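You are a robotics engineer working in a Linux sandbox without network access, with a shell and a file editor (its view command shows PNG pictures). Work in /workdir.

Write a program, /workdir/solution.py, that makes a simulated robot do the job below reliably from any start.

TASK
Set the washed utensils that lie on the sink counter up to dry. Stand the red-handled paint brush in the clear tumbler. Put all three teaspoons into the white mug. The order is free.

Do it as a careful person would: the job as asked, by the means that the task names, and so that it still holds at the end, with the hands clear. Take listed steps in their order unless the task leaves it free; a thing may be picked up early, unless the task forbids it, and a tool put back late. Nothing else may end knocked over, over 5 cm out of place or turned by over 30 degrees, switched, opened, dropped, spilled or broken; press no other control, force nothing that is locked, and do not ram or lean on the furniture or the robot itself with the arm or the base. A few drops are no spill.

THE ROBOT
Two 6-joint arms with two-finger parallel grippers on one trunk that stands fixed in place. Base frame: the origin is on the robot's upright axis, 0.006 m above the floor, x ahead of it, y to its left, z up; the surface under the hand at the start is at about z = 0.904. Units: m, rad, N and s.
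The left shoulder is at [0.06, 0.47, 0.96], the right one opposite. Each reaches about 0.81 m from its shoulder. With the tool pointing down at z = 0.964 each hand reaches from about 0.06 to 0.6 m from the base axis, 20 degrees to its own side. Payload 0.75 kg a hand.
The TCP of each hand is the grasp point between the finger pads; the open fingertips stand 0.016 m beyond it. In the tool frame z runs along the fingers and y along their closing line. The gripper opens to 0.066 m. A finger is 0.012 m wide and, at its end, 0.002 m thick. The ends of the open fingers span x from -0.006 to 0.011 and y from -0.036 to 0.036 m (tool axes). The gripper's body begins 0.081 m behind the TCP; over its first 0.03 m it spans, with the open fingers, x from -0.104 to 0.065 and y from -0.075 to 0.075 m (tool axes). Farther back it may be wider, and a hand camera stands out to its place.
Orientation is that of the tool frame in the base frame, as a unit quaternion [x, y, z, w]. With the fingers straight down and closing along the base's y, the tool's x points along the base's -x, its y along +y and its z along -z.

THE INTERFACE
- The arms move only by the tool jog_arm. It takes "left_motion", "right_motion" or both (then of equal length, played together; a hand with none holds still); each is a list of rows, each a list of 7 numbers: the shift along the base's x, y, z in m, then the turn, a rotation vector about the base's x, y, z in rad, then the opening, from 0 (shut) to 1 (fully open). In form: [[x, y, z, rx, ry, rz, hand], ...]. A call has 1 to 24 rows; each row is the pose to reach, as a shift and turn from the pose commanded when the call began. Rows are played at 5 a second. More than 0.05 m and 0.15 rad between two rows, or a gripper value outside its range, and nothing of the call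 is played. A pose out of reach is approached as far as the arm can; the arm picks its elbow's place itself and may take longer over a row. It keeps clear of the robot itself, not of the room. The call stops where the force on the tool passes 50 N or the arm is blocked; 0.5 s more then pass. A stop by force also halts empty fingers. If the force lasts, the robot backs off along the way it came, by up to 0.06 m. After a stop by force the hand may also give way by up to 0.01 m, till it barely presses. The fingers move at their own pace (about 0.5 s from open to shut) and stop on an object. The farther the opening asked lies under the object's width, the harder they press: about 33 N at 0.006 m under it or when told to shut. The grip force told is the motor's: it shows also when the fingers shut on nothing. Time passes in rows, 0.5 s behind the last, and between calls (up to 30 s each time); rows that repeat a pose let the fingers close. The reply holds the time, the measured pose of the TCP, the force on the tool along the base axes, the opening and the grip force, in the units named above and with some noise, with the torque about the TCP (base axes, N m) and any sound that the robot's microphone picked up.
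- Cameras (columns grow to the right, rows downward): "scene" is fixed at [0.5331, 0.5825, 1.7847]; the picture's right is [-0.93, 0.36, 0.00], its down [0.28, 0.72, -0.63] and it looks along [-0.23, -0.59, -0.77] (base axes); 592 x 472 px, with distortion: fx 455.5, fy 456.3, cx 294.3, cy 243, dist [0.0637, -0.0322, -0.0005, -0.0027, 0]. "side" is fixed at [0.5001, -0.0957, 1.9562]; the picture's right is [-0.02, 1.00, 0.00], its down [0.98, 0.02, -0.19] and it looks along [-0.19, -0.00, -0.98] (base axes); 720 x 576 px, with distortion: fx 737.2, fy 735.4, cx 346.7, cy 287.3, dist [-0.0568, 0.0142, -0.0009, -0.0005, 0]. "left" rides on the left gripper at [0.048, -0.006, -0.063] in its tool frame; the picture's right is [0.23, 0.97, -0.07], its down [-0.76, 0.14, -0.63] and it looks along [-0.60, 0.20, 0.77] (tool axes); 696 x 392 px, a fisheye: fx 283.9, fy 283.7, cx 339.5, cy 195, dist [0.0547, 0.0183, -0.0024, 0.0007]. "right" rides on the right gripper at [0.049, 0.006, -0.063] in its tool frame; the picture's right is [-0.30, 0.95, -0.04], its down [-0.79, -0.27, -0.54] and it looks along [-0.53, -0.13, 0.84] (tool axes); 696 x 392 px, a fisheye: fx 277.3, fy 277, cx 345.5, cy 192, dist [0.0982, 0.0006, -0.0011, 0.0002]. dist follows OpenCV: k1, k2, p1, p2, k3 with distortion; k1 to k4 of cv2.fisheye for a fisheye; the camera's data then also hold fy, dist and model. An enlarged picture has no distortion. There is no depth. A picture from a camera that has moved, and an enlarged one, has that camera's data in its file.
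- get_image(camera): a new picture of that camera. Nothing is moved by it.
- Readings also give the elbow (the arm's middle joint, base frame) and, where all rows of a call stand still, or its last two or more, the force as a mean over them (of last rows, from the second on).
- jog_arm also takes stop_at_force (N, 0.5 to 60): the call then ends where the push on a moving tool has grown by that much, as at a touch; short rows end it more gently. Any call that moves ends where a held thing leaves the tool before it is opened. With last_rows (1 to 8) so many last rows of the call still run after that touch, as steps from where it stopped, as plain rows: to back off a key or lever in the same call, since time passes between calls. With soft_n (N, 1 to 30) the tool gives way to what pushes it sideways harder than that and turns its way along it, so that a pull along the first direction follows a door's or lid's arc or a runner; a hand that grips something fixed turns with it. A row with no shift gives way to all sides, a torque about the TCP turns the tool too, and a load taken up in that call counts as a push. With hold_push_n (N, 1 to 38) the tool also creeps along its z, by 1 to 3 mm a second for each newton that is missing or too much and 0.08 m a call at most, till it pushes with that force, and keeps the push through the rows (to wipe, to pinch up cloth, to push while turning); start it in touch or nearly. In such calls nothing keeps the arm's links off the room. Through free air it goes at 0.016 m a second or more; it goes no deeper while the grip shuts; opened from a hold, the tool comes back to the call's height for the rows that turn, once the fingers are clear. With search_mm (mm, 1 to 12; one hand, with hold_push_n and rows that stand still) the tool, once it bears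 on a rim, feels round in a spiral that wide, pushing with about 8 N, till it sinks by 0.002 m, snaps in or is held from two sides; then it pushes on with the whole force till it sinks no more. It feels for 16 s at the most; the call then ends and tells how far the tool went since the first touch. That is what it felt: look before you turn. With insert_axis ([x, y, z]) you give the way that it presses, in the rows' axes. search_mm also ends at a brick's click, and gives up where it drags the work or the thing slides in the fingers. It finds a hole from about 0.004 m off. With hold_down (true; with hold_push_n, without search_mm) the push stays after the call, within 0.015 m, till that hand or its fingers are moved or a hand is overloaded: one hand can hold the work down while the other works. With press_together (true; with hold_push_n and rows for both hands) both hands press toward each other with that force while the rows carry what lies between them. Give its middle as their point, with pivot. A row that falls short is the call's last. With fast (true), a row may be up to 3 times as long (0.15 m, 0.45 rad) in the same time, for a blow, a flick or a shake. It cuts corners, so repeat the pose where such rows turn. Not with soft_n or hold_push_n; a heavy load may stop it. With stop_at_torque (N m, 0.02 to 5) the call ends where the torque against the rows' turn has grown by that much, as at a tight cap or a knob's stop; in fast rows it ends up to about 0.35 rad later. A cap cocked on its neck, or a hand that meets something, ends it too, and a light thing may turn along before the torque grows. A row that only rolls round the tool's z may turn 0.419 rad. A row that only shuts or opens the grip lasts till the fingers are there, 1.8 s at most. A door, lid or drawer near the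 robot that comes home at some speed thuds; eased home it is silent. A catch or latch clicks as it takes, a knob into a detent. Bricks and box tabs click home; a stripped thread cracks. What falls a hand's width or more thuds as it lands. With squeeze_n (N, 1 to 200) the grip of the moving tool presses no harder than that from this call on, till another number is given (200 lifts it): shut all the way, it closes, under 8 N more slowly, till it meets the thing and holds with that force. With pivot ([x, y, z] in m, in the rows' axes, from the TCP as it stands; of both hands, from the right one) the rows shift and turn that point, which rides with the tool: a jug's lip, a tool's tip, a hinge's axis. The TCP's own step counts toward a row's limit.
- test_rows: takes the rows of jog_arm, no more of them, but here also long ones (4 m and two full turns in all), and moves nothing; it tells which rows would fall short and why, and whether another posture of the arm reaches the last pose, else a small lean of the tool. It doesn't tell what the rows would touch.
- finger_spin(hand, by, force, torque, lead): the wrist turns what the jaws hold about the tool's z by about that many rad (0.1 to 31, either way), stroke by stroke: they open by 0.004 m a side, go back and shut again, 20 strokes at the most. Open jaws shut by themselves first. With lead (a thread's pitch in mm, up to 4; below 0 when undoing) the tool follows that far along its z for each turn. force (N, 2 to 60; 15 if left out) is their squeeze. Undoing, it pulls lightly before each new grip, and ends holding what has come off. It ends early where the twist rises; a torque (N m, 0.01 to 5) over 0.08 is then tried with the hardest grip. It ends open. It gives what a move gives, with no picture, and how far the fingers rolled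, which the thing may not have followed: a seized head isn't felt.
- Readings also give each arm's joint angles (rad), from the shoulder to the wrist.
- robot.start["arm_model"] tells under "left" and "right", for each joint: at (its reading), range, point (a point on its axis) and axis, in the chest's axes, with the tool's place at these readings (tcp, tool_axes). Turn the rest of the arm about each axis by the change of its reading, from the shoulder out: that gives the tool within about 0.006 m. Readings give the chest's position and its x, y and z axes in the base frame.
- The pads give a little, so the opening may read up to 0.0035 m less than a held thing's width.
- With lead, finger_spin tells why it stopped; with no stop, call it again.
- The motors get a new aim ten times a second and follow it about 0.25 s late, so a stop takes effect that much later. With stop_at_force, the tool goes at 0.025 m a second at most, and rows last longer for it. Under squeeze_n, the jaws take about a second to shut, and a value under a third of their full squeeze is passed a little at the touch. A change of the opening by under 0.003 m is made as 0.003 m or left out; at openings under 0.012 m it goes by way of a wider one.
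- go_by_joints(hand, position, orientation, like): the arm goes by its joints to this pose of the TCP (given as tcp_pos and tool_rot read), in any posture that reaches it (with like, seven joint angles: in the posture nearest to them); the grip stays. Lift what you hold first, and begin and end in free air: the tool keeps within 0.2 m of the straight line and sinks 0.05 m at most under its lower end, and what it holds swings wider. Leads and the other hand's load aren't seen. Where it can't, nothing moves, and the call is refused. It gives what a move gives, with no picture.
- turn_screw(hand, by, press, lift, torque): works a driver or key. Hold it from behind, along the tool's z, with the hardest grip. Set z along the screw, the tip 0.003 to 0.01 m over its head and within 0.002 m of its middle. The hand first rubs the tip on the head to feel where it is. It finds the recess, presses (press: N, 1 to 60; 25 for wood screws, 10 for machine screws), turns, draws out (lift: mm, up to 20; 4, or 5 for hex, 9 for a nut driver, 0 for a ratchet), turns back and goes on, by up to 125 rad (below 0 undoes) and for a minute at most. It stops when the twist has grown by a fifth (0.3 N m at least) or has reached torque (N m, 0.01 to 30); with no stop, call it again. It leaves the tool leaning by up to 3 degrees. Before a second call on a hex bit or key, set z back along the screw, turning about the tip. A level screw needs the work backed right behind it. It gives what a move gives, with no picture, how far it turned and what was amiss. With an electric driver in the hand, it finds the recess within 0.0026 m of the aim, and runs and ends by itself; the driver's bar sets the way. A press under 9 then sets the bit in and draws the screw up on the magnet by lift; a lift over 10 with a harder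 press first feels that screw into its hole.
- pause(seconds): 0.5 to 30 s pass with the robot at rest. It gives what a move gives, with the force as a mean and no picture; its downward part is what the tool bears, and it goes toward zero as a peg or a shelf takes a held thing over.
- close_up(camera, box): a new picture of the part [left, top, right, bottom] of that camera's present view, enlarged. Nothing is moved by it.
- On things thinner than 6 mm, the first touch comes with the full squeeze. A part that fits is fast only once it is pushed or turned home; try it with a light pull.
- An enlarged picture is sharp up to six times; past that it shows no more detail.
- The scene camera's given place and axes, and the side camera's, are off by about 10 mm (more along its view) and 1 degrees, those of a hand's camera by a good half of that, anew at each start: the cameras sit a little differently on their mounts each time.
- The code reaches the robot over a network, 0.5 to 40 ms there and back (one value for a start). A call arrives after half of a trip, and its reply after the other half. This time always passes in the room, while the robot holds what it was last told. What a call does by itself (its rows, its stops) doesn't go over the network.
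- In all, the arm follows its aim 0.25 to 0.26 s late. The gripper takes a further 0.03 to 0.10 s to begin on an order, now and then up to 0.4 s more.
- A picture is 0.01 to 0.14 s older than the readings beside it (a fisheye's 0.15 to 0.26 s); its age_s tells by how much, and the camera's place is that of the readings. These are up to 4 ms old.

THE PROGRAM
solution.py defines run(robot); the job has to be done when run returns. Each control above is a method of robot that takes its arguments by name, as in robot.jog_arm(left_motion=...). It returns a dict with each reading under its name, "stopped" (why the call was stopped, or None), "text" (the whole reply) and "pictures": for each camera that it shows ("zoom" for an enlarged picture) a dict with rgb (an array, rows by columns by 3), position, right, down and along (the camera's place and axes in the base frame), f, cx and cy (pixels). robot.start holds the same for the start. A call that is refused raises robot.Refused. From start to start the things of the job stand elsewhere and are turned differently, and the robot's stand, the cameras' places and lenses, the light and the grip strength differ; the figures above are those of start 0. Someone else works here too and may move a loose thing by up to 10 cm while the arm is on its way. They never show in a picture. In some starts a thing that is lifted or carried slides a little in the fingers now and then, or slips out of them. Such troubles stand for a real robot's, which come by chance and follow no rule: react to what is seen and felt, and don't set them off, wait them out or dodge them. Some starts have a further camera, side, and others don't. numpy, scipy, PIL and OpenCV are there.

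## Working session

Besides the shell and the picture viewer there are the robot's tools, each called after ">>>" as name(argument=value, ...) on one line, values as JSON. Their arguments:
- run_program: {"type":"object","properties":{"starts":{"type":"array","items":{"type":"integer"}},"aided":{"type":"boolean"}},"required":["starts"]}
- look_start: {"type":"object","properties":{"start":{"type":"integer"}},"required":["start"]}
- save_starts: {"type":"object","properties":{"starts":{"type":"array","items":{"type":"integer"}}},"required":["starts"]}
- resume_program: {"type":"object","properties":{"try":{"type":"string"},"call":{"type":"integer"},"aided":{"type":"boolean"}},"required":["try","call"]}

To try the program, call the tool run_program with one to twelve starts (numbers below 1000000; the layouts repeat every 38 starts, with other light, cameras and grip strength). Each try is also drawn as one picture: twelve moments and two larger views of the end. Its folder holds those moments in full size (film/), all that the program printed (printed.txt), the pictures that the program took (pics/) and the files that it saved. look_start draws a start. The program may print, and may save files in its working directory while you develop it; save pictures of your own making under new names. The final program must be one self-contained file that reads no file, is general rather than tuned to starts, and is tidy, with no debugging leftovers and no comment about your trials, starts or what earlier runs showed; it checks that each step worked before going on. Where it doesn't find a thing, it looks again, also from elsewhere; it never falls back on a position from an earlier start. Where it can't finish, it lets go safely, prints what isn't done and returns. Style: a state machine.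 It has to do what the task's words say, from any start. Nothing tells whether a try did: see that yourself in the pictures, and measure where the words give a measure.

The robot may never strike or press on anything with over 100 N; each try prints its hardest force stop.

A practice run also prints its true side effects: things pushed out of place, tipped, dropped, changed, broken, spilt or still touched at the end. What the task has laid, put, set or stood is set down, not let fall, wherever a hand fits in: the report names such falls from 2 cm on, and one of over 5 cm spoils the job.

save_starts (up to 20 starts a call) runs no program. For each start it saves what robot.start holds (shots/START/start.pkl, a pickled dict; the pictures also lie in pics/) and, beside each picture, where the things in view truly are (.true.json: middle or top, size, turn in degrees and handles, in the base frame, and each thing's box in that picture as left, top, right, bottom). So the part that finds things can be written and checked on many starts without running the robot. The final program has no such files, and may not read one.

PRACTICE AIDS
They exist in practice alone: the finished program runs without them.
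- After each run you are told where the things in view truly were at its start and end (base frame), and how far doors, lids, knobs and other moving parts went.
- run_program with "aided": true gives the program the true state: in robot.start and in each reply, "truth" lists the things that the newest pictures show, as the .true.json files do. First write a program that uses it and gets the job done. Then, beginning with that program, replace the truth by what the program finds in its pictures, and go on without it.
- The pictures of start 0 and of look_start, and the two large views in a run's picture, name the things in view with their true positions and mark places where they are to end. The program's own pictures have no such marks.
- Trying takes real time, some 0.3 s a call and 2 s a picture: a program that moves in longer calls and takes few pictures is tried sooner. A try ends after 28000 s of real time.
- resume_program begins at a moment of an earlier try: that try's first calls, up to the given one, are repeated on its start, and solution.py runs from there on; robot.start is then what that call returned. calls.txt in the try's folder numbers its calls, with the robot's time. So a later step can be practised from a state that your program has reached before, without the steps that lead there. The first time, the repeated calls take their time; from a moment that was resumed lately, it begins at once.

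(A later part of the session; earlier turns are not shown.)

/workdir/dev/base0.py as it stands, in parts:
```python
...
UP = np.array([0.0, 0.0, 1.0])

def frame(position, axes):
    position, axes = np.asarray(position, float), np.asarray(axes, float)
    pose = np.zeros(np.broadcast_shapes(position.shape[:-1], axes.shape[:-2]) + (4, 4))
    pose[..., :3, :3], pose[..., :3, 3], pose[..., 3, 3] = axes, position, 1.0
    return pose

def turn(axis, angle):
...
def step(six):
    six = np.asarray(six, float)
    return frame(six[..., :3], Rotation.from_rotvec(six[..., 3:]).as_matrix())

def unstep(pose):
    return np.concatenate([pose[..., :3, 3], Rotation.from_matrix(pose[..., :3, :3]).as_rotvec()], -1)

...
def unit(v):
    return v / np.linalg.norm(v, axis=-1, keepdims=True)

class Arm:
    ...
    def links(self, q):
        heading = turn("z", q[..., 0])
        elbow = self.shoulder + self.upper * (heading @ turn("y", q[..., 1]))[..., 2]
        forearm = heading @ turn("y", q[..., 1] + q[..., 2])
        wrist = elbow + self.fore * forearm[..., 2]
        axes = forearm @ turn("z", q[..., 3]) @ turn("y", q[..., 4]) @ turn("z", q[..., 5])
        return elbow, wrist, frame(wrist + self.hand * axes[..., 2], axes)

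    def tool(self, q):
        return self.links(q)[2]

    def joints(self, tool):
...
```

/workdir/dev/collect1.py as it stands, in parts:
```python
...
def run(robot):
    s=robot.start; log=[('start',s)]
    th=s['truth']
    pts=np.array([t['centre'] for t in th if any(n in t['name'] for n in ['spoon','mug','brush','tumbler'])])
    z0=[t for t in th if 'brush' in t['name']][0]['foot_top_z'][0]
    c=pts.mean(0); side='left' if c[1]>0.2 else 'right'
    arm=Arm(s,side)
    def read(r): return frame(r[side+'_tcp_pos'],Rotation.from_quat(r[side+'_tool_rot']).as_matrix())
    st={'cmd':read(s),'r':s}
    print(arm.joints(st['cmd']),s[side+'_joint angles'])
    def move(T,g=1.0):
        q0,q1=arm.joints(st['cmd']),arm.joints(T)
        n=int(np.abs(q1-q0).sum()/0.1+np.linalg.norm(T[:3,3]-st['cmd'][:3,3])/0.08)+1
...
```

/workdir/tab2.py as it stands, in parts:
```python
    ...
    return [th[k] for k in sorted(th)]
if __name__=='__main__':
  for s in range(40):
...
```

View /tmp/a.jpg

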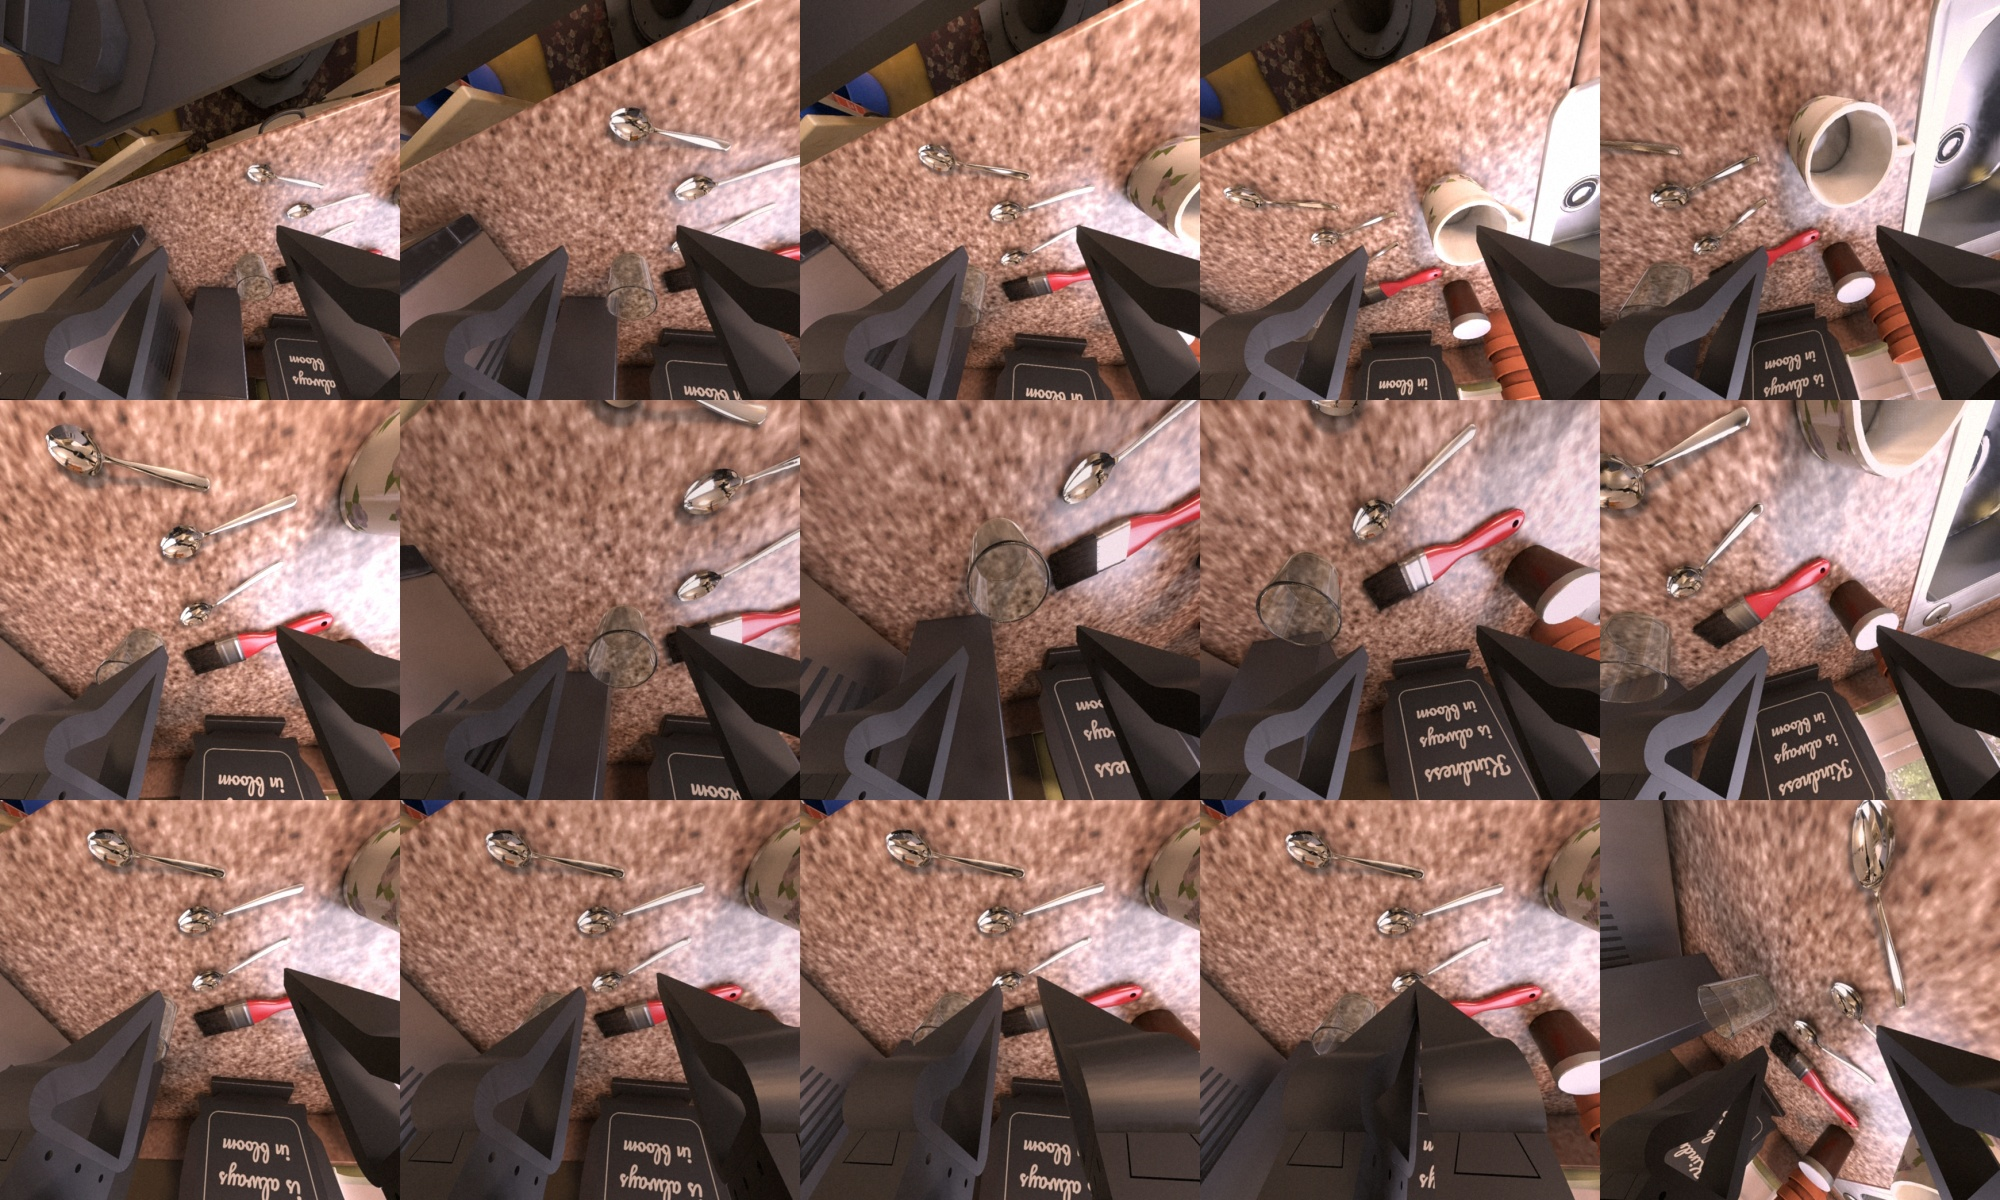

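```bash
cd /workdir/dev && cat > reg0.py <<'E'
from base0 import *
import pickle,time
np.set_printoptions(precision=3,suppress=True,linewidth=200)
def blur(im,s): return cv2.GaussianBlur(im,(0,0),s)

class Grid:
    def __init__(self, centre, half, cell):
        self.cell=cell; self.n=int(round(2*half/cell)); self.origin=np.asarray(centre,float)[:2]-half
    def cells(self,xy): return (np.asarray(xy)[...,:2]-self.origin)/self.cell
    def places(self,c): return self.origin+np.asarray(c)*self.cell

class View:
    def __init__(self,p):
        self.rgb=p['rgb']; self.lens=np.array([[p['f'],0,p['cx']],[0,p['f'],p['cy']],[0,0,1]])
        self.told=frame(p['position'],Rotation.from_matrix(np.array([p['right'],p['down'],p['along']]).T).as_matrix())
        self.pose=self.told.copy()
        self.grey=cv2.cvtColor(self.rgb,cv2.COLOR_RGB2GRAY).astype(np.float32)
        self.clear=np.ones(self.grey.shape,np.float32)
    def project(self,pts):
        c=(pts-self.pose[:3,3])@self.pose[:3,:3]@self.lens.T
        return c[...,:2]/np.maximum(c[...,2:],1e-6)
    def rays(self,px):
        return unit(np.concatenate([px,np.ones_like(px[...,:1])],-1)@np.linalg.inv(self.lens).T)
    def flat(self,im,grid,z=0.0):
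        M=np.array([[grid.cell,0,grid.origin[0]],[0,grid.cell,grid.origin[1]],[0,0,z]]); M[:,2]-=self.pose[:3,3]
        return cv2.warpPerspective(im,self.lens@self.pose[:3,:3].T@M,(grid.n,grid.n),flags=cv2.INTER_LINEAR|cv2.WARP_INVERSE_MAP)
    def seen(self,grid,z=0.0):
        h,w=self.grey.shape
        d=(self.rays(np.stack(np.meshgrid(np.arange(0,w,4.),np.arange(0,h,4.)),-1))@self.pose[2,:3])<-0.3
        return self.flat(self.clear*cv2.resize(d.astype(np.float32),(w,h)),grid,z)>0.99
    def pattern(self,grid):
        m=self.seen(grid).astype(np.float32); g=self.flat(self.grey,grid)*m; mm=0.001/grid.cell
        low=blur(g,4*mm)/(blur(m,4*mm)+1e-6)
        b=(blur(g,1*mm)/(blur(m,1*mm)+1e-6)-low)*m
        return np.clip(b/np.sqrt(blur(b*b,6*mm)/(blur(m,6*mm)+1e-6)+2.0),-2.5,2.5)
    def sights(self,xy):
        return unit((np.c_[xy,np.zeros(len(xy))]-self.pose[:3,3])@self.pose[:3,:3])

def match(a,b,half,reach,most,least):
    """patches of a found in b"""
    n=a.shape[0]; k=2*half+1
    ok=(cv2.blur(a*a,(k,k))>0.45)&(cv2.blur(b*b,(k,k))>0.2)
    e=half+reach; ok[:e]=ok[-e:]=False; ok[:,:e]=ok[:,-e:]=False
    gap=max(int(np.sqrt(ok.sum()/most)),half//2+1)
    out=[]
    for r,c in np.argwhere(ok[::gap,::gap])*gap:
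        s=cv2.matchTemplate(b[r-e:r+e+1,c-e:c+e+1],a[r-half:r+half+1,c-half:c+half+1],cv2.TM_CCOEFF_NORMED)
        _,top,_,(u,v)=cv2.minMaxLoc(s)
        if top>least and 0<u<2*reach and 0<v<2*reach:
            du=(s[v,u+1]-s[v,u-1])/(2*(2*top-s[v,u+1]-s[v,u-1])+1e-9); dv=(s[v+1,u]-s[v-1,u])/(2*(2*top-s[v+1,u]-s[v-1,u])+1e-9)
            out.append([c,r,c+u+du-reach,r+v+dv-reach,top])
    out=np.array(out).reshape(-1,5)
    return out[:,:2],out[:,2:4],out[:,4]

def hits(pose,rays):
    d=np.einsum('...ij,...j->...i',pose[...,:3,:3],rays)
    return pose[...,:2,3]-d[...,:2]*(pose[...,2,3]/d[...,2])[...,None]

def locate(view,grid,ref,verbose=False):
    for stage in range(3):
        pat=view.pattern(grid)
        if stage==0:
            a,b,s=match(pat[::2,::2].copy(),ref[::2,::2].copy(),10,35,200,0.45); a,b=a*2,b*2
        else: a,b,s=match(pat,ref,14,6,150,0.6)
        if len(a)<8: return False
        H,inl=cv2.findHomography(a,b,cv2.RANSAC,4.0 if stage==0 else 1.5)
        inl=inl.ravel()>0
        if inl.sum()<8: return False
        rays=view.sights(grid.places(a[inl])); tgt=grid.places(b[inl]); P=view.pose
        f=lambda x: np.r_[(hits(P@step(x),rays)-tgt).ravel()/0.001,x/[.02,.02,.02,.1,.1,.1]]
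        r=optimize.least_squares(f,np.zeros(6),loss='soft_l1')
        view.pose=P@step(r.x)
        if verbose: print(f' {inl.sum()}/{len(a)} ncc{np.median(s[inl]):.2f} rms{np.sqrt(np.mean(r.fun[:-6]**2)):.2f}',end='')
    if verbose: print()
    return True

def load(path):
    log=pickle.load(open(path,'rb')); s=log[0][1]; th=s['truth']
    z0=[t for t in th if 'brush' in t['name']][0]['foot_top_z'][0]
    c=np.mean([t['centre'] for t in th if any(n in t['name'] for n in ['spoon','mug','brush','tumbler'])],0)
    views=[]
    for tag,d in log[1:]:
        v=View(d['pic']); v.tag=tag; v.cam=d['cam']; v.d=d; v.pose[2,3]-=z0
        if 'read' in d: v.read=frame(d['read'][v.cam+'_tcp_pos'],Rotation.from_quat(d['read'][v.cam+'_tool_rot']).as_matrix())
        views.append(v)
    return s,z0,c,views

def bundle(views,grid,z0):
    pats=[v.pattern(grid) for v in views]
    names={}; idx=[names.setdefault(v.cam if v.cam in('scene','side') else id(v),len(names)) for v in views]
    I,J,A,B=[],[],[],[]
    for i in range(len(views)):
        for j in range(i):
            if idx[i]==idx[j]: continue
            a,b,s=match(pats[i],pats[j],14,4,40,0.7)
            if len(a)==0: continue
            I+=[idx[i]]*len(a);J+=[idx[j]]*len(a);A.append(views[i].sights(grid.places(a)));B.append(views[j].sights(grid.places(b)))
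    I,J,A,B=np.array(I),np.array(J),np.vstack(A),np.vstack(B)
    n=len(names); P=np.array([views[idx.index(k)].pose for k in range(n)]); T=np.array([views[idx.index(k)].told for k in range(n)]); T[:,2,3]-=z0
    fixed=np.array([views[idx.index(k)].cam in('scene','side') for k in range(n)])
    sig=np.where(fixed[:,None],[.01,.01,.02,.017,.017,.017],[.008,.008,.008,.08,.08,.08])
    def f(x):
        Q=P@step(x.reshape(n,6))
        scale=Q[:,2,3].sum()/P[:,2,3].sum()
        return np.r_[((hits(Q[I],A)-hits(Q[J],B))/0.0005/scale).ravel(),(unstep(np.linalg.inv(T)@Q)/sig).ravel()]
    r=optimize.least_squares(f,np.zeros(6*n),loss='soft_l1',max_nfev=8,x_scale='jac')
    Q=P@step(r.x.reshape(n,6))
    for v,k in zip(views,idx): v.pose=Q[k].copy()
    print('bundle',len(I),'median mm',np.median(np.abs(r.fun[:2*len(I)]))*0.5)

if __name__=='__main__':
  import sys
  for run in sys.argv[1:]:
    s,z0,c,views=load(f'../runs/{run}/log.pkl')
    grid=Grid(c,0.42,0.001); t0=time.time()
    views=[v for i,v in enumerate(views)]
    acc=views[4].pattern(grid); cnt=(acc!=0).astype(np.float32)
    good=[views[4]]
    for v in views[9:]:
        ok=locate(v,grid,acc/np.sqrt(np.maximum(cnt,1)),len(sys.argv)==2)
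        if ok:
            p=v.pattern(grid); acc+=p; cnt+=p!=0; good.append(v)
        else: print('FAILED',v.tag)
        v.ok=ok
    print(time.time()-t0)
    bundle(good,grid,z0); bundle(good,grid,z0); print(time.time()-t0)
    for i in range(4): views[i].pose=views[4].pose; views[5+i].pose=views[9].pose
    pickle.dump([(v.pose,getattr(v,'ok',True)) for v in views],open(f'../runs/{run}/poses.pkl','wb'))
E
python3 reg0.py 004_start5
```

```text
 134/167 ncc0.85 rms0.46 89/95 ncc0.91 rms0.47 89/95 ncc0.90 rms0.48
 118/131 ncc0.71 rms0.61 76/78 ncc0.92 rms0.43 76/79 ncc0.92 rms0.43
 149/168 ncc0.69 rms0.62 89/93 ncc0.94 rms0.36 89/93 ncc0.94 rms0.35
 121/127 ncc0.70 rms0.56 88/92 ncc0.93 rms0.41 88/92 ncc0.93 rms0.40
 127/134 ncc0.73 rms0.57 85/86 ncc0.91 rms0.39 85/86 ncc0.91 rms0.38
 130/150 ncc0.71 rms0.56 80/84 ncc0.90 rms0.39 79/82 ncc0.90 rms0.38
 151/157 ncc0.72 rms0.59 98/103 ncc0.95 rms0.37 100/103 ncc0.94 rms0.38
 132/139 ncc0.70 rms0.63 91/94 ncc0.96 rms0.35 92/95 ncc0.96 rms0.34
 151/159 ncc0.68 rms0.56 100/100 ncc0.93 rms0.39 99/99 ncc0.92 rms0.40
 157/160 ncc0.71 rms0.66 91/95 ncc0.92 rms0.38 91/95 ncc0.91 rms0.38
 128/141 ncc0.70 rms0.59 79/85 ncc0.91 rms0.40 79/84 ncc0.91 rms0.40
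 157/166 ncc0.74 rms0.48 108/109 ncc0.96 rms0.27 108/109 ncc0.96 rms0.27
 150/157 ncc0.73 rms0.58 105/107 ncc0.96 rms0.28 105/107 ncc0.97 rms0.28
 155/160 ncc0.73 rms0.47 108/110 ncc0.97 rms0.25 103/104 ncc0.96 rms0.25
 157/161 ncc0.73 rms0.50 110/110 ncc0.97 rms0.27 110/110 ncc0.97 rms0.27
 135/155 ncc0.68 rms0.68 96/98 ncc0.92 rms0.32 96/98 ncc0.93 rms0.32
 135/142 ncc0.71 rms0.56 86/90 ncc0.94 rms0.38 86/90 ncc0.93 rms0.38
 148/157 ncc0.70 rms0.62 95/104 ncc0.96 rms0.33 95/104 ncc0.96 rms0.33
 135/151 ncc0.70 rms0.62 100/103 ncc0.96 rms0.32 99/103 ncc0.96 rms0.28
 110/126 ncc0.64 rms0.64 80/85 ncc0.95 rms0.26 82/83 ncc0.96 rms0.28
 105/132 ncc0.63 rms0.74 59/66 ncc0.93 rms0.34 60/67 ncc0.93 rms0.36
 118/141 ncc0.67 rms0.64 67/69 ncc0.93 rms0.34 68/70 ncc0.93 rms0.34
 128/142 ncc0.64 rms0.75 78/84 ncc0.90 rms0.38 79/85 ncc0.90 rms0.38
 105/132 ncc0.66 rms0.65 67/78 ncc0.90 rms0.33 68/78 ncc0.89 rms0.34
 118/130 ncc0.66 rms0.70 83/85 ncc0.97 rms0.27 83/85 ncc0.97 rms0.27
5.800847291946411
bundle 5966 median mm 0.13172517897270675
bundle 5967 median mm 0.1202529263178315
18.932206869125366
```

```bash
cd /workdir/dev && python3 reg0.py 004_start0 004_start1 004_start3 && cat > an2.py <<'E'
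from reg0 import *
import sys
def loadp(run):
    s,z0,c,views=load(f'../runs/{run}/log.pkl')
    for v,(p,ok) in zip(views,pickle.load(open(f'../runs/{run}/poses.pkl','rb'))): v.pose=p; v.ok=ok
    return s,z0,c,views
if __name__=='__main__':
  for run in sys.argv[1:]:
    s,z0,c,views=loadp(run); hv=[v for v in views[10:] if v.ok]; arm=Arm(s,hv[0].cam)
    R=np.array([v.read for v in hv]); C=np.array([v.pose for v in hv]); C[:,2,3]+=z0
    X0=np.linalg.inv(R)@np.array([v.told for v in hv]); print(run,'mount spread',unstep(X0).std(0)*[1e3,1e3,1e3,57,57,57]); 
    X0=step(np.median(unstep(X0),0)); R=np.array([v.told for v in hv])@np.linalg.inv(X0)
    q=arm.joints(R)
    if run.endswith('5'): print(np.c_[unstep(np.linalg.inv(R)@C@np.linalg.inv(X0))*[1e3,1e3,1e3,57,57,57],q].round(1))
    def torque(q):
        el,wr,T=arm.links(q); com=wr+0.1*T[:,:3,2]
        Hd=turn('z',q[:,0]); F=Hd@turn('y',q[:,1]+q[:,2]); W=F@turn('z',q[:,3])
        g=-UP
        def t(ax,pt,ms): return sum(m*np.einsum('ij,ij->i',ax,np.cross(p-pt,g)) for m,p in ms)
        h=[(0.8,com-0.01*T[:,:3,0])]; f=[(0.7,(el+wr)/2)]; u=[(0.8,0.3*arm.shoulder+0.7*el)]
        return 9.8*np.stack([0*q[:,0],t(Hd[:,:,1],arm.shoulder,h+f+u),t(Hd[:,:,1],el,h+f),t(F[:,:,2],wr,h),t(W[:,:,1],wr,h),t(T[:,:3,2],wr,h)],-1)
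    tq=torque(q)
    for name,use in (('X',[0,0,0]),('X+off',[1,0,0]),('X+off+sag',[1,1,0]),('X+off+sag+lash',[1,1,1])):
        def f(x):
            Cs=C.copy(); Cs[:,:3,3]=(C[:,:3,3]-[c[0],c[1],z0])*(1+x[4])+[c[0],c[1],z0]
            G=frame(c,np.eye(3))@step([x[0],x[1],x[2],0,0,x[3]])@frame(-c,np.eye(3))
            P=G@arm.tool(q+use[0]*x[11:17]+use[1]*x[17:23]*tq+use[2]*x[23:29]*np.tanh(tq/0.05))@step(x[5:11])@X0
            return np.r_[(unstep(np.linalg.inv(P)@Cs)/[.001,.001,.001,.005,.005,.005]).ravel(),x[5:8]/0.005,x[8:]/0.05]
        r=optimize.least_squares(f,np.zeros(29)); e=r.fun[:6*len(q)].reshape(-1,6)*[1,1,1,.286,.286,.286]
        print(name,'rms',np.sqrt((e**2).mean(0)).round(2),'G',r.x[:5],'X',r.x[5:11])
        if use[0]: print('      off',r.x[11:17],'sag',r.x[17:23],'lash',r.x[23:29])
E
python3 an2.py 004_start0 004_start1 004_start3 004_start5
```

```text
5.738697290420532
bundle 6531 median mm 0.08303760669531218
bundle 6535 median mm 0.07805007172181565
18.236955642700195
5.136845350265503
bundle 6925 median mm 0.10405741206834573
bundle 6929 median mm 0.09900012939896186
17.33697748184204
5.137930154800415
bundle 5867 median mm 0.16361778009132266
bundle 5855 median mm 0.14681654270750955
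17.309611797332764
004_start0 mount spread [0.165 0.147 0.166 0.068 0.059 0.053]
X rms [0.64 1.32 2.9  2.15 1.31 0.97] G [ 0.001 -0.004  0.002 -0.014  0.002] X [ 0.006 -0.006  0.008  0.002  0.031 -0.035]
X+off rms [0.25 0.28 0.34 0.06 0.07 0.06] G [ 0.009 -0.004 -0.    -0.028 -0.005] X [ 0.004 -0.006  0.005  0.005  0.005 -0.023]
      off [ 0.     0.     0.003  0.038  0.036 -0.023] sag [0. 0. 0. 0. 0. 0.] lash [0. 0. 0. 0. 0. 0.]
X+off+sag rms [0.25 0.26 0.35 0.05 0.07 0.06] G [ 0.009 -0.004 -0.001 -0.028 -0.006] X [ 0.004 -0.006  0.005  0.005  0.005 -0.023]
      off [ 0.     0.001  0.008  0.038  0.036 -0.023] sag [-0.    -0.    -0.001 -0.001  0.001 -0.003] lash [0. 0. 0. 0. 0. 0.]
X+off+sag+lash rms [0.24 0.25 0.35 0.06 0.06 0.06] G [ 0.009 -0.004 -0.001 -0.028 -0.006] X [ 0.004 -0.006  0.005  0.005  0.005 -0.023]
      off [ 0.     0.001  0.004  0.038  0.036 -0.023] sag [-0.    -0.    -0.002 -0.003  0.003 -0.   ] lash [-0.     0.001  0.004  0.001 -0.001 -0.   ]
004_start1 mount spread [0.152 0.145 0.129 0.049 0.047 0.035]
X rms [1.55 1.73 3.23 1.81 0.96 0.61] G [-0.013  0.029 -0.001  0.032 -0.013] X [ 0.005 -0.001 -0.    -0.008  0.008  0.12 ]
X+off rms [0.23 0.21 0.22 0.05 0.03 0.03] G [-0.008  0.02   0.002 -0.009 -0.005] X [ 0.004 -0.002 -0.001  0.004 -0.002  0.038]
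      off [-0.    -0.001  0.005  0.052  0.005  0.038] sag [0. 0. 0. 0. 0. 0.] lash [0. 0. 0. 0. 0. 0.]
X+off+sag rms [0.22 0.23 0.19 0.04 0.03 0.03] G [-0.008  0.02   0.001 -0.009 -0.006] X [ 0.004 -0.002 -0.001  0.004 -0.002  0.038]
      off [0.    0.    0.004 0.052 0.005 0.038] sag [ 0.    -0.     0.    -0.003 -0.     0.005] lash [0. 0. 0. 0. 0. 0.]
X+off+sag+lash rms [0.21 0.23 0.2  0.04 0.02 0.04] G [-0.008  0.02   0.001 -0.009 -0.006] X [ 0.004 -0.002 -0.001  0.004 -0.001  0.038]
      off [ 0.    -0.     0.002  0.053  0.004  0.038] sag [ 0.    -0.     0.    -0.001 -0.001  0.   ] lash [-0.    -0.     0.002 -0.001  0.001  0.001]
004_start3 mount spread [0.135 0.164 0.204 0.052 0.051 0.039]
X rms [0.93 1.2  1.44 1.07 1.06 0.74] G [ 0.028 -0.006  0.001 -0.01  -0.022] X [ 0.009 -0.004 -0.005  0.012  0.017 -0.004]
X+off rms [0.41 0.65 0.63 0.07 0.09 0.09] G [ 0.029  0.    -0.004  0.006 -0.028] X [ 0.008 -0.002 -0.006 -0.01   0.005  0.006]
      off [-0.    -0.009  0.006 -0.04   0.003  0.006] sag [0. 0. 0. 0. 0. 0.] lash [0. 0. 0. 0. 0. 0.]
X+off+sag rms [0.4  0.58 0.6  0.07 0.06 0.07] G [ 0.028  0.    -0.003  0.005 -0.026] X [ 0.008 -0.002 -0.006 -0.01   0.005  0.006]
      off [-0.    -0.01  -0.019 -0.039  0.003  0.006] sag [ 0.     0.     0.007  0.006 -0.007  0.   ] lash [0. 0. 0. 0. 0. 0.]
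X+off+sag+lash rms [0.42 0.58 0.59 0.07 0.05 0.07] G [ 0.028  0.    -0.003  0.005 -0.026] X [ 0.008 -0.002 -0.006 -0.01   0.005  0.006]
      off [ 0.    -0.005 -0.01  -0.039  0.003  0.006] sag [ 0.     0.     0.008  0.001 -0.007  0.001] lash [-0.    -0.005 -0.01   0.002 -0.    -0.   ]
004_start5 mount spread [0.178 0.193 0.142 0.055 0.05  0.038]
[[ 16.9  -7.  -18.7   0.3   1.8   4.7   0.6   0.1   1.1  -0.    2.    0.6]
 [ 16.1  -8.2 -17.3   0.1   1.8   5.    0.6   0.2   1.2  -0.    1.7   0.6]
 [ 12.6  -8.3 -15.9   0.6   1.6   4.9   0.8   0.5   0.8  -0.    1.8   0.8]
 [  9.6  -7.2 -16.4   1.1   1.3   5.    1.    0.8   0.4  -0.    1.8   1. ]
 [  9.1  -7.9 -17.5   1.1   1.2   5.1   0.9   0.8   0.4  -0.    1.6   0.9]
 [ 11.8  -9.6 -16.3   0.4   1.7   4.9   0.7   0.8   0.5   0.    1.8   0.7]
 [ 15.  -10.  -16.   -0.2   1.8   4.9   0.5   0.6   0.8   0.    1.8   0.5]
 [ 13.9 -10.3 -18.4  -0.    1.7   5.2   0.4   0.4   1.    0.    1.4   0.4]
 [ 11.3  -9.8 -18.5   0.5   1.6   5.2   0.6   0.6   0.7   0.    1.5   0.6]
 [  9.3  -8.9 -18.3   0.9   1.2   5.3   0.7   0.6   0.7  -0.    1.3   0.7]
 [ 12.2  -8.8 -15.9   0.5   1.7   4.9   0.7   0.7   0.6  -0.    1.9   0.7]
 [ 12.4  -9.  -16.    0.5   1.7   4.9   0.7   0.7   0.6  -0.    1.9   0.7]
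 [ 12.4  -9.  -15.9   0.5   1.7   4.9   0.7   0.7   0.6  -0.    1.9   0.7]
 [ 12.4  -8.9 -16.    0.5   1.7   4.9   0.7   0.7   0.6  -0.    1.9   0.7]
 [ 22.8   0.3  -9.9  -1.1   2.3   4.7   1.1   0.6   1.   -0.6   1.7   0.1]
 [ -3.6  -1.8 -15.9   1.9  -1.2   5.4   1.    0.5   1.1  -0.2   1.2   2.1]
 [ 21.8  -1.9 -14.6  -1.4   1.6   4.7   0.7   0.8   0.6  -0.    2.   -0. ]
 [  1.4  18.4 -11.2  -2.   -2.8   4.8   1.2   0.5   1.2  -0.8   1.4  -2.2]
 [ -1.7  16.5 -14.7   0.4  -2.6   4.8   0.7   0.5   0.9   0.1   1.9  -2.8]
 [ 22.6   4.7 -18.7  -1.9   0.4   5.2   0.6   0.4   1.2   0.3   1.6  -0.5]
 [  7.5  16.8 -18.9  -1.2  -1.8   5.6   0.9   0.4   1.1   0.1   1.1  -2.3]
 [ 18.7  11.4 -21.6  -1.6  -0.8   5.2   0.6   0.5   0.9   0.4   1.4  -1.3]
 [ 11.7  17.5 -19.8  -1.1  -1.8   5.    0.7   0.8   0.5   0.4   1.7  -1.9]
 [ -4.6   1.  -17.8   1.7  -0.9   5.    0.7   0.5   0.9   0.2   1.7   2.4]]
X rms [0.56 1.15 2.02 1.46 0.9  0.88] G [-0.001 -0.014  0.002 -0.017 -0.009] X [ 0.009  0.005 -0.012 -0.     0.011  0.071]
X+off rms [0.19 0.22 0.3  0.05 0.05 0.03] G [ 0.002 -0.015  0.002 -0.025 -0.012] X [ 0.008  0.005 -0.013 -0.002 -0.008  0.033]
      off [0.    0.005 0.    0.02  0.029 0.033] sag [0. 0. 0. 0. 0. 0.] lash [0. 0. 0. 0. 0. 0.]
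X+off+sag rms [0.18 0.21 0.29 0.05 0.05 0.04] G [ 0.002 -0.015  0.003 -0.025 -0.012] X [ 0.008  0.005 -0.013 -0.002 -0.008  0.033]
      off [-0.     0.005 -0.005  0.02   0.029  0.033] sag [ 0.     0.     0.001 -0.001  0.    -0.001] lash [0. 0. 0. 0. 0. 0.]
X+off+sag+lash rms [0.18 0.21 0.29 0.05 0.05 0.04] G [ 0.002 -0.015  0.003 -0.025 -0.012] X [ 0.008  0.005 -0.013 -0.002 -0.008  0.033]
      off [ 0.     0.003 -0.002  0.02   0.029  0.033] sag [ 0.     0.     0.001 -0.001  0.001 -0.   ] lash [ 0.     0.003 -0.002 -0.    -0.    -0.   ]
```

```bash
cd /workdir/dev && cat > an3.py <<'E'
from an2 import *
def calib(run):
    s,z0,c,views=loadp(run); hv=[v for v in views[10:] if v.ok]; arm=Arm(s,hv[0].cam)
    R=np.array([v.read for v in hv]); C=np.array([v.pose for v in hv])
    X0=step(np.median(unstep(np.linalg.inv(R)@np.array([v.told for v in hv])),0)); R=np.array([v.told for v in hv])@np.linalg.inv(X0)
    q=arm.joints(R)
    def fix(C,x):
        Cs=C.copy(); Cs[...,:3,3]*=1+x[4]
        return step([x[0],x[1],0,0,0,x[3]])@Cs
    def f(x):
        P=step([0,0,-z0-x[2],0,0,0])@arm.tool(q+x[11:17])@step(x[5:11])@X0
        return np.r_[(unstep(np.linalg.inv(P)@fix(C,x))/[.0004,.0004,.0004,.001,.001,.001]).ravel(),x[5:8]/0.006,x[8:11]/0.007,x[11:17]/[.001,.005,.005,.05,.05,.05]]
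    x=optimize.least_squares(f,np.zeros(17)).x
    for v in views: v.pose=fix(v.pose,x)
    print(run,'dz',x[2].round(4),'X',x[5:11].round(4),'off',x[11:])
    return s,z0,c,views,step(x[5:11])@X0,X0
if __name__=='__main__':
    s,z0,c,views,X,X0=calib('004_start0')
    for r in ('004_start1','004_start3','004_start5'): calib(r)
    fv=[v for v in views if v.tag=='finger']
    ims=[]
    for v in (fv[0],fv[2]):
        im=(255*(v.rgb[...,::-1]/255.)**0.5).astype(np.uint8); im=cv2.resize(im,None,fx=2,fy=2,interpolation=cv2.INTER_CUBIC)
        v.pose=X; w=v.d['read']['right_opening']/2
        for sg in (-1,1):
            for x in (-0.006,0,0.006,0.011):
                p=v.project(np.array([x,sg*w,0.016]))*2+0.5; cv2.circle(im,tuple(int(a) for a in p),2,(0,0,255) if x else (0,255,0),-1)
        ims.append(im[500:])
    cv2.imwrite('/tmp/a.jpg',np.vstack(ims))
E
python3 an3.py
```

```text
004_start0 dz 0.0002 X [ 0.004 -0.006  0.005  0.005  0.005 -0.001] off [-0.     0.001  0.003  0.038  0.036 -0.046]
004_start1 dz -0.0016 X [ 0.004 -0.002 -0.001  0.004 -0.002  0.002] off [ 0.    -0.     0.003  0.052  0.006  0.075]
004_start3 dz 0.0034 X [ 0.008 -0.002 -0.006 -0.01   0.005  0.   ] off [ 0.    -0.008  0.006 -0.04   0.002  0.013]
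004_start5 dz -0.0016 X [ 0.008  0.004 -0.013 -0.002 -0.008  0.001] off [-0.     0.005 -0.001  0.02   0.03   0.065]
```

View /tmp/a.jpg

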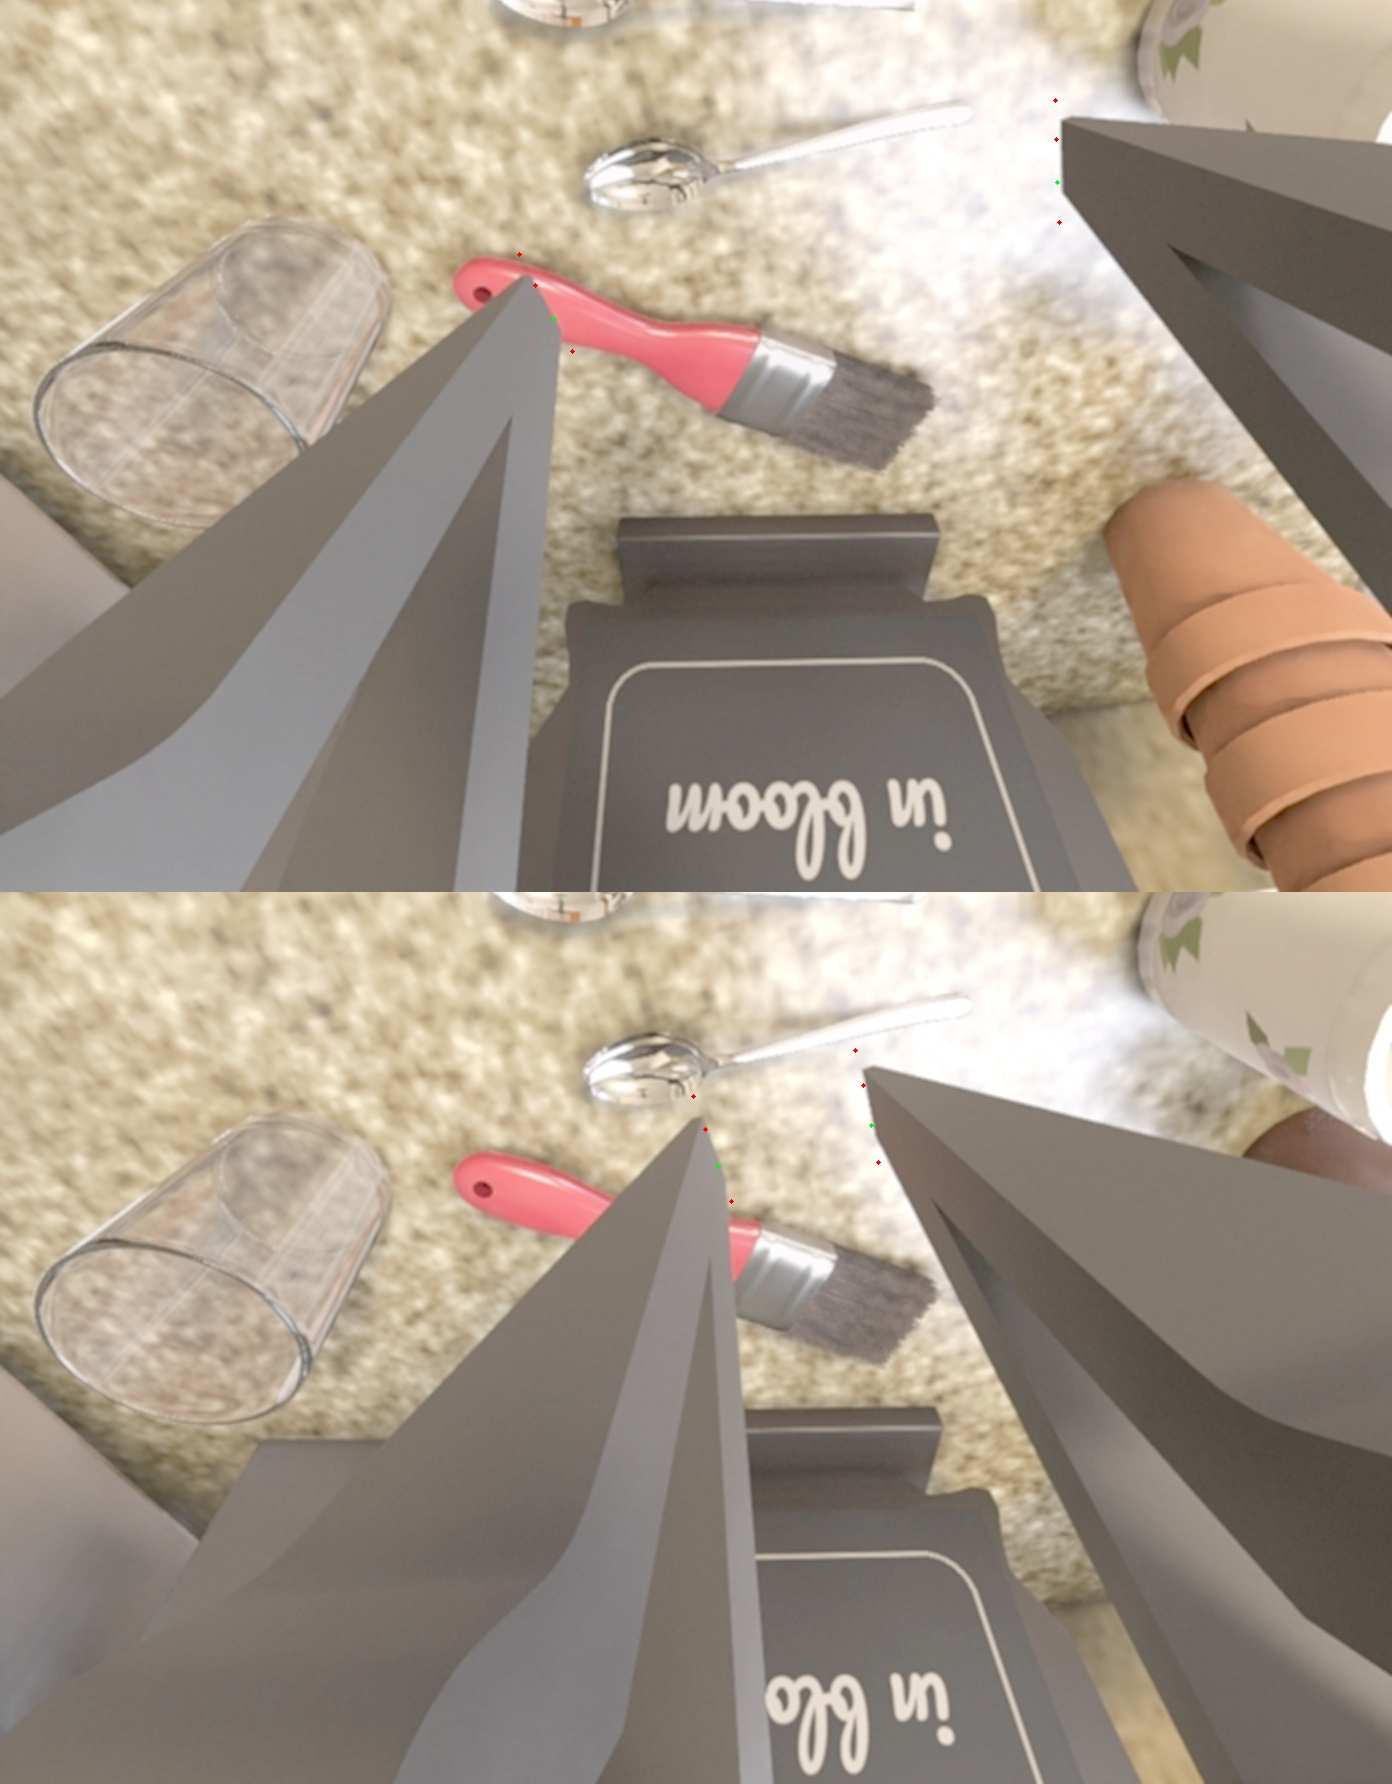

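```bash
cd /workdir/dev && cat > an4.py <<'E'
from an3 import *
D={r:calib(r) for r in ('004_start0','004_start1','004_start3','004_start5')}
s,z0,c,views,X,X0=D['004_start0']
fv=[v for v in views if v.tag=='finger']
def onplane(v,px,y):
    d=X[:3,:3]@v.rays((np.array(px,float)-0.5)/2); return X[:3,3]+d*(y-X[1,3])/d[1]
w=0.0335
for px in [(1064,620),(1063,690),(1392,1115),(1392,730)]: print('R',onplane(fv[0],px,w).round(4))
for px in [(530,776),(561,828),(520,1390),(215,1195),(140,1262),(0,1335)]: print('L',onplane(fv[0],px,-w).round(4))
# edge fit
def lines(m,w):
    x0,x1,sf,sn,so,t,dw=m; out=[]
    for sg in (-1,1):
        u=np.linspace(0.002,0.04,20)[:,None]; k=np.linspace(0.15,0.85,8)[:,None]
        y=sg*(w+dw)
        out+=[np.array([x0,y,0.016])+u*[-sf,0,-1], np.array([x1,y+sg*t,0.016])+u*[sn,sg*so,-1], np.array([x0,y,0.016])+k*[x1-x0,0,0]]
    return out
data=[]
for r,(s,z0,c,views,X,X0) in D.items():
    data.append([(v,{sg:np.dstack(np.gradient(blur(np.sqrt(v.grey),sg))[::-1]) for sg in (6,3,1.2)},X) for v in views if v.tag=='finger'][:3])
def score(p,sg):
    tot=0
    for i,dd in enumerate(data):
        for v,G,X in dd:
            v.pose=step([*p[7+3*i:10+3*i]*1e-3,0,0,0])@X
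            for L in lines(p[:7]*[1e-3,1e-3,.02,.02,.02,1e-3,1e-3],v.d['read'][v.cam+'_opening']/2):
                px=v.project(L); t=unit(px[-1]-px[0]); n=np.array([-t[1],t[0]])
                g=np.stack([ndimage.map_coordinates(G[sg][...,k],px[:,::-1].T,order=1) for k in (0,1)],-1)
                tot+=abs((g@n).sum())
    return -tot
p=np.r_[-2,9,10,5,20,1.5,0.5,np.zeros(12)]
for sg in (6,3,1.2):
    r=optimize.minimize(lambda p:score(p,sg)+0.3*(p[7:].reshape(4,3).mean(0)**2).sum()*20,p,method='L-BFGS-B',options=dict(eps=1e-2,maxiter=40)); p=r.x; print(r.fun,p[:7]*[1,1,.02,.02,.02,1,1],p[7:])
E
python3 an4.py
cat > an5.py <<'E'
from an3 import *
rows=[]
for r in ('004_start0','004_start5'):
    s,z0,c,views,X,X0=calib(r); g=Grid(c,0.33,0.001)
    vs=[v for v in views[:20] ]
    P=np.array([v.pattern(g) for v in vs]); M=np.array([v.seen(g) for v in vs])
    ref=P.sum(0)
    W=[]
    for p,m in zip(P,M):
        o=ref-p
        W.append(m*blur(p*o,5)/np.sqrt(blur(p*p,5)*blur(o*o,5)+1e-3))
    W=np.array(W)
    I=np.array([v.flat(v.rgb,g) for v in vs]).astype(np.float32)
    w=np.array([blur(np.clip(x,0,1)**4,15)*m for x,m in zip(W,M)])**2+1e-6*M
    mean=(I*w[...,None]).sum(0)/(w.sum(0)[...,None]+1e-9)
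    top=np.sort(W,0)[-2]
    rows.append(np.hstack([mean[...,::-1],np.dstack([np.clip(top,0,1)*255]*3),np.dstack([np.clip(W[15],0,1)*255]*3)]))
cv2.imwrite('/tmp/a.jpg',np.vstack(rows))
E
python3 an5.py
```

```text
004_start0 dz 0.0002 X [ 0.004 -0.006  0.005  0.005  0.005 -0.001] off [-0.     0.001  0.003  0.038  0.036 -0.046]
004_start1 dz -0.0016 X [ 0.004 -0.002 -0.001  0.004 -0.002  0.002] off [ 0.    -0.     0.003  0.052  0.006  0.075]
004_start3 dz 0.0034 X [ 0.008 -0.002 -0.006 -0.01   0.005  0.   ] off [ 0.    -0.008  0.006 -0.04   0.002  0.013]
004_start5 dz -0.0016 X [ 0.008  0.004 -0.013 -0.002 -0.008  0.001] off [-0.     0.005 -0.001  0.02   0.03   0.065]
R [0.009 0.034 0.015]
R [-0.001  0.034  0.016]
R [-0.009  0.034 -0.032]
R [ 0.019  0.034 -0.025]
L [ 0.007 -0.034  0.017]
L [-0.003 -0.034  0.018]
L [-0.013 -0.034 -0.038]
L [ 0.022 -0.034 -0.039]
L [ 0.024 -0.034 -0.043]
L [ 0.028 -0.034 -0.046]
-299.2337040740216 [-1.574  6.99   0.117  0.279  0.308  2.805  0.474] [ 0.661 -0.429 -1.89  -0.62  -0.146 -0.028 -0.194  0.693  1.094 -0.087 -0.66  -0.191]
-529.764580953344 [-2.049  6.979  0.123  0.266  0.319  3.072  0.294] [ 0.314 -0.492 -1.464 -0.398 -0.37  -0.415 -0.306  0.131  0.706 -0.031 -0.726 -0.564]
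-931.6493071273102 [-1.953  6.864  0.123  0.266  0.321  3.042  0.145] [ 0.127 -0.528 -1.421 -0.475 -0.354 -0.528 -0.448 -0.089  0.623 -0.171 -0.734 -0.635]
004_start0 dz 0.0002 X [ 0.004 -0.006  0.005  0.005  0.005 -0.001] off [-0.     0.001  0.003  0.038  0.036 -0.046]
004_start5 dz -0.0016 X [ 0.008  0.004 -0.013 -0.002 -0.008  0.001] off [-0.     0.005 -0.001  0.02   0.03   0.065][ WARN:0@2.514] global loadsave.cpp:1063 imwrite_ Unsupported depth image for selected encoder is fallbacked to CV_8U.
```

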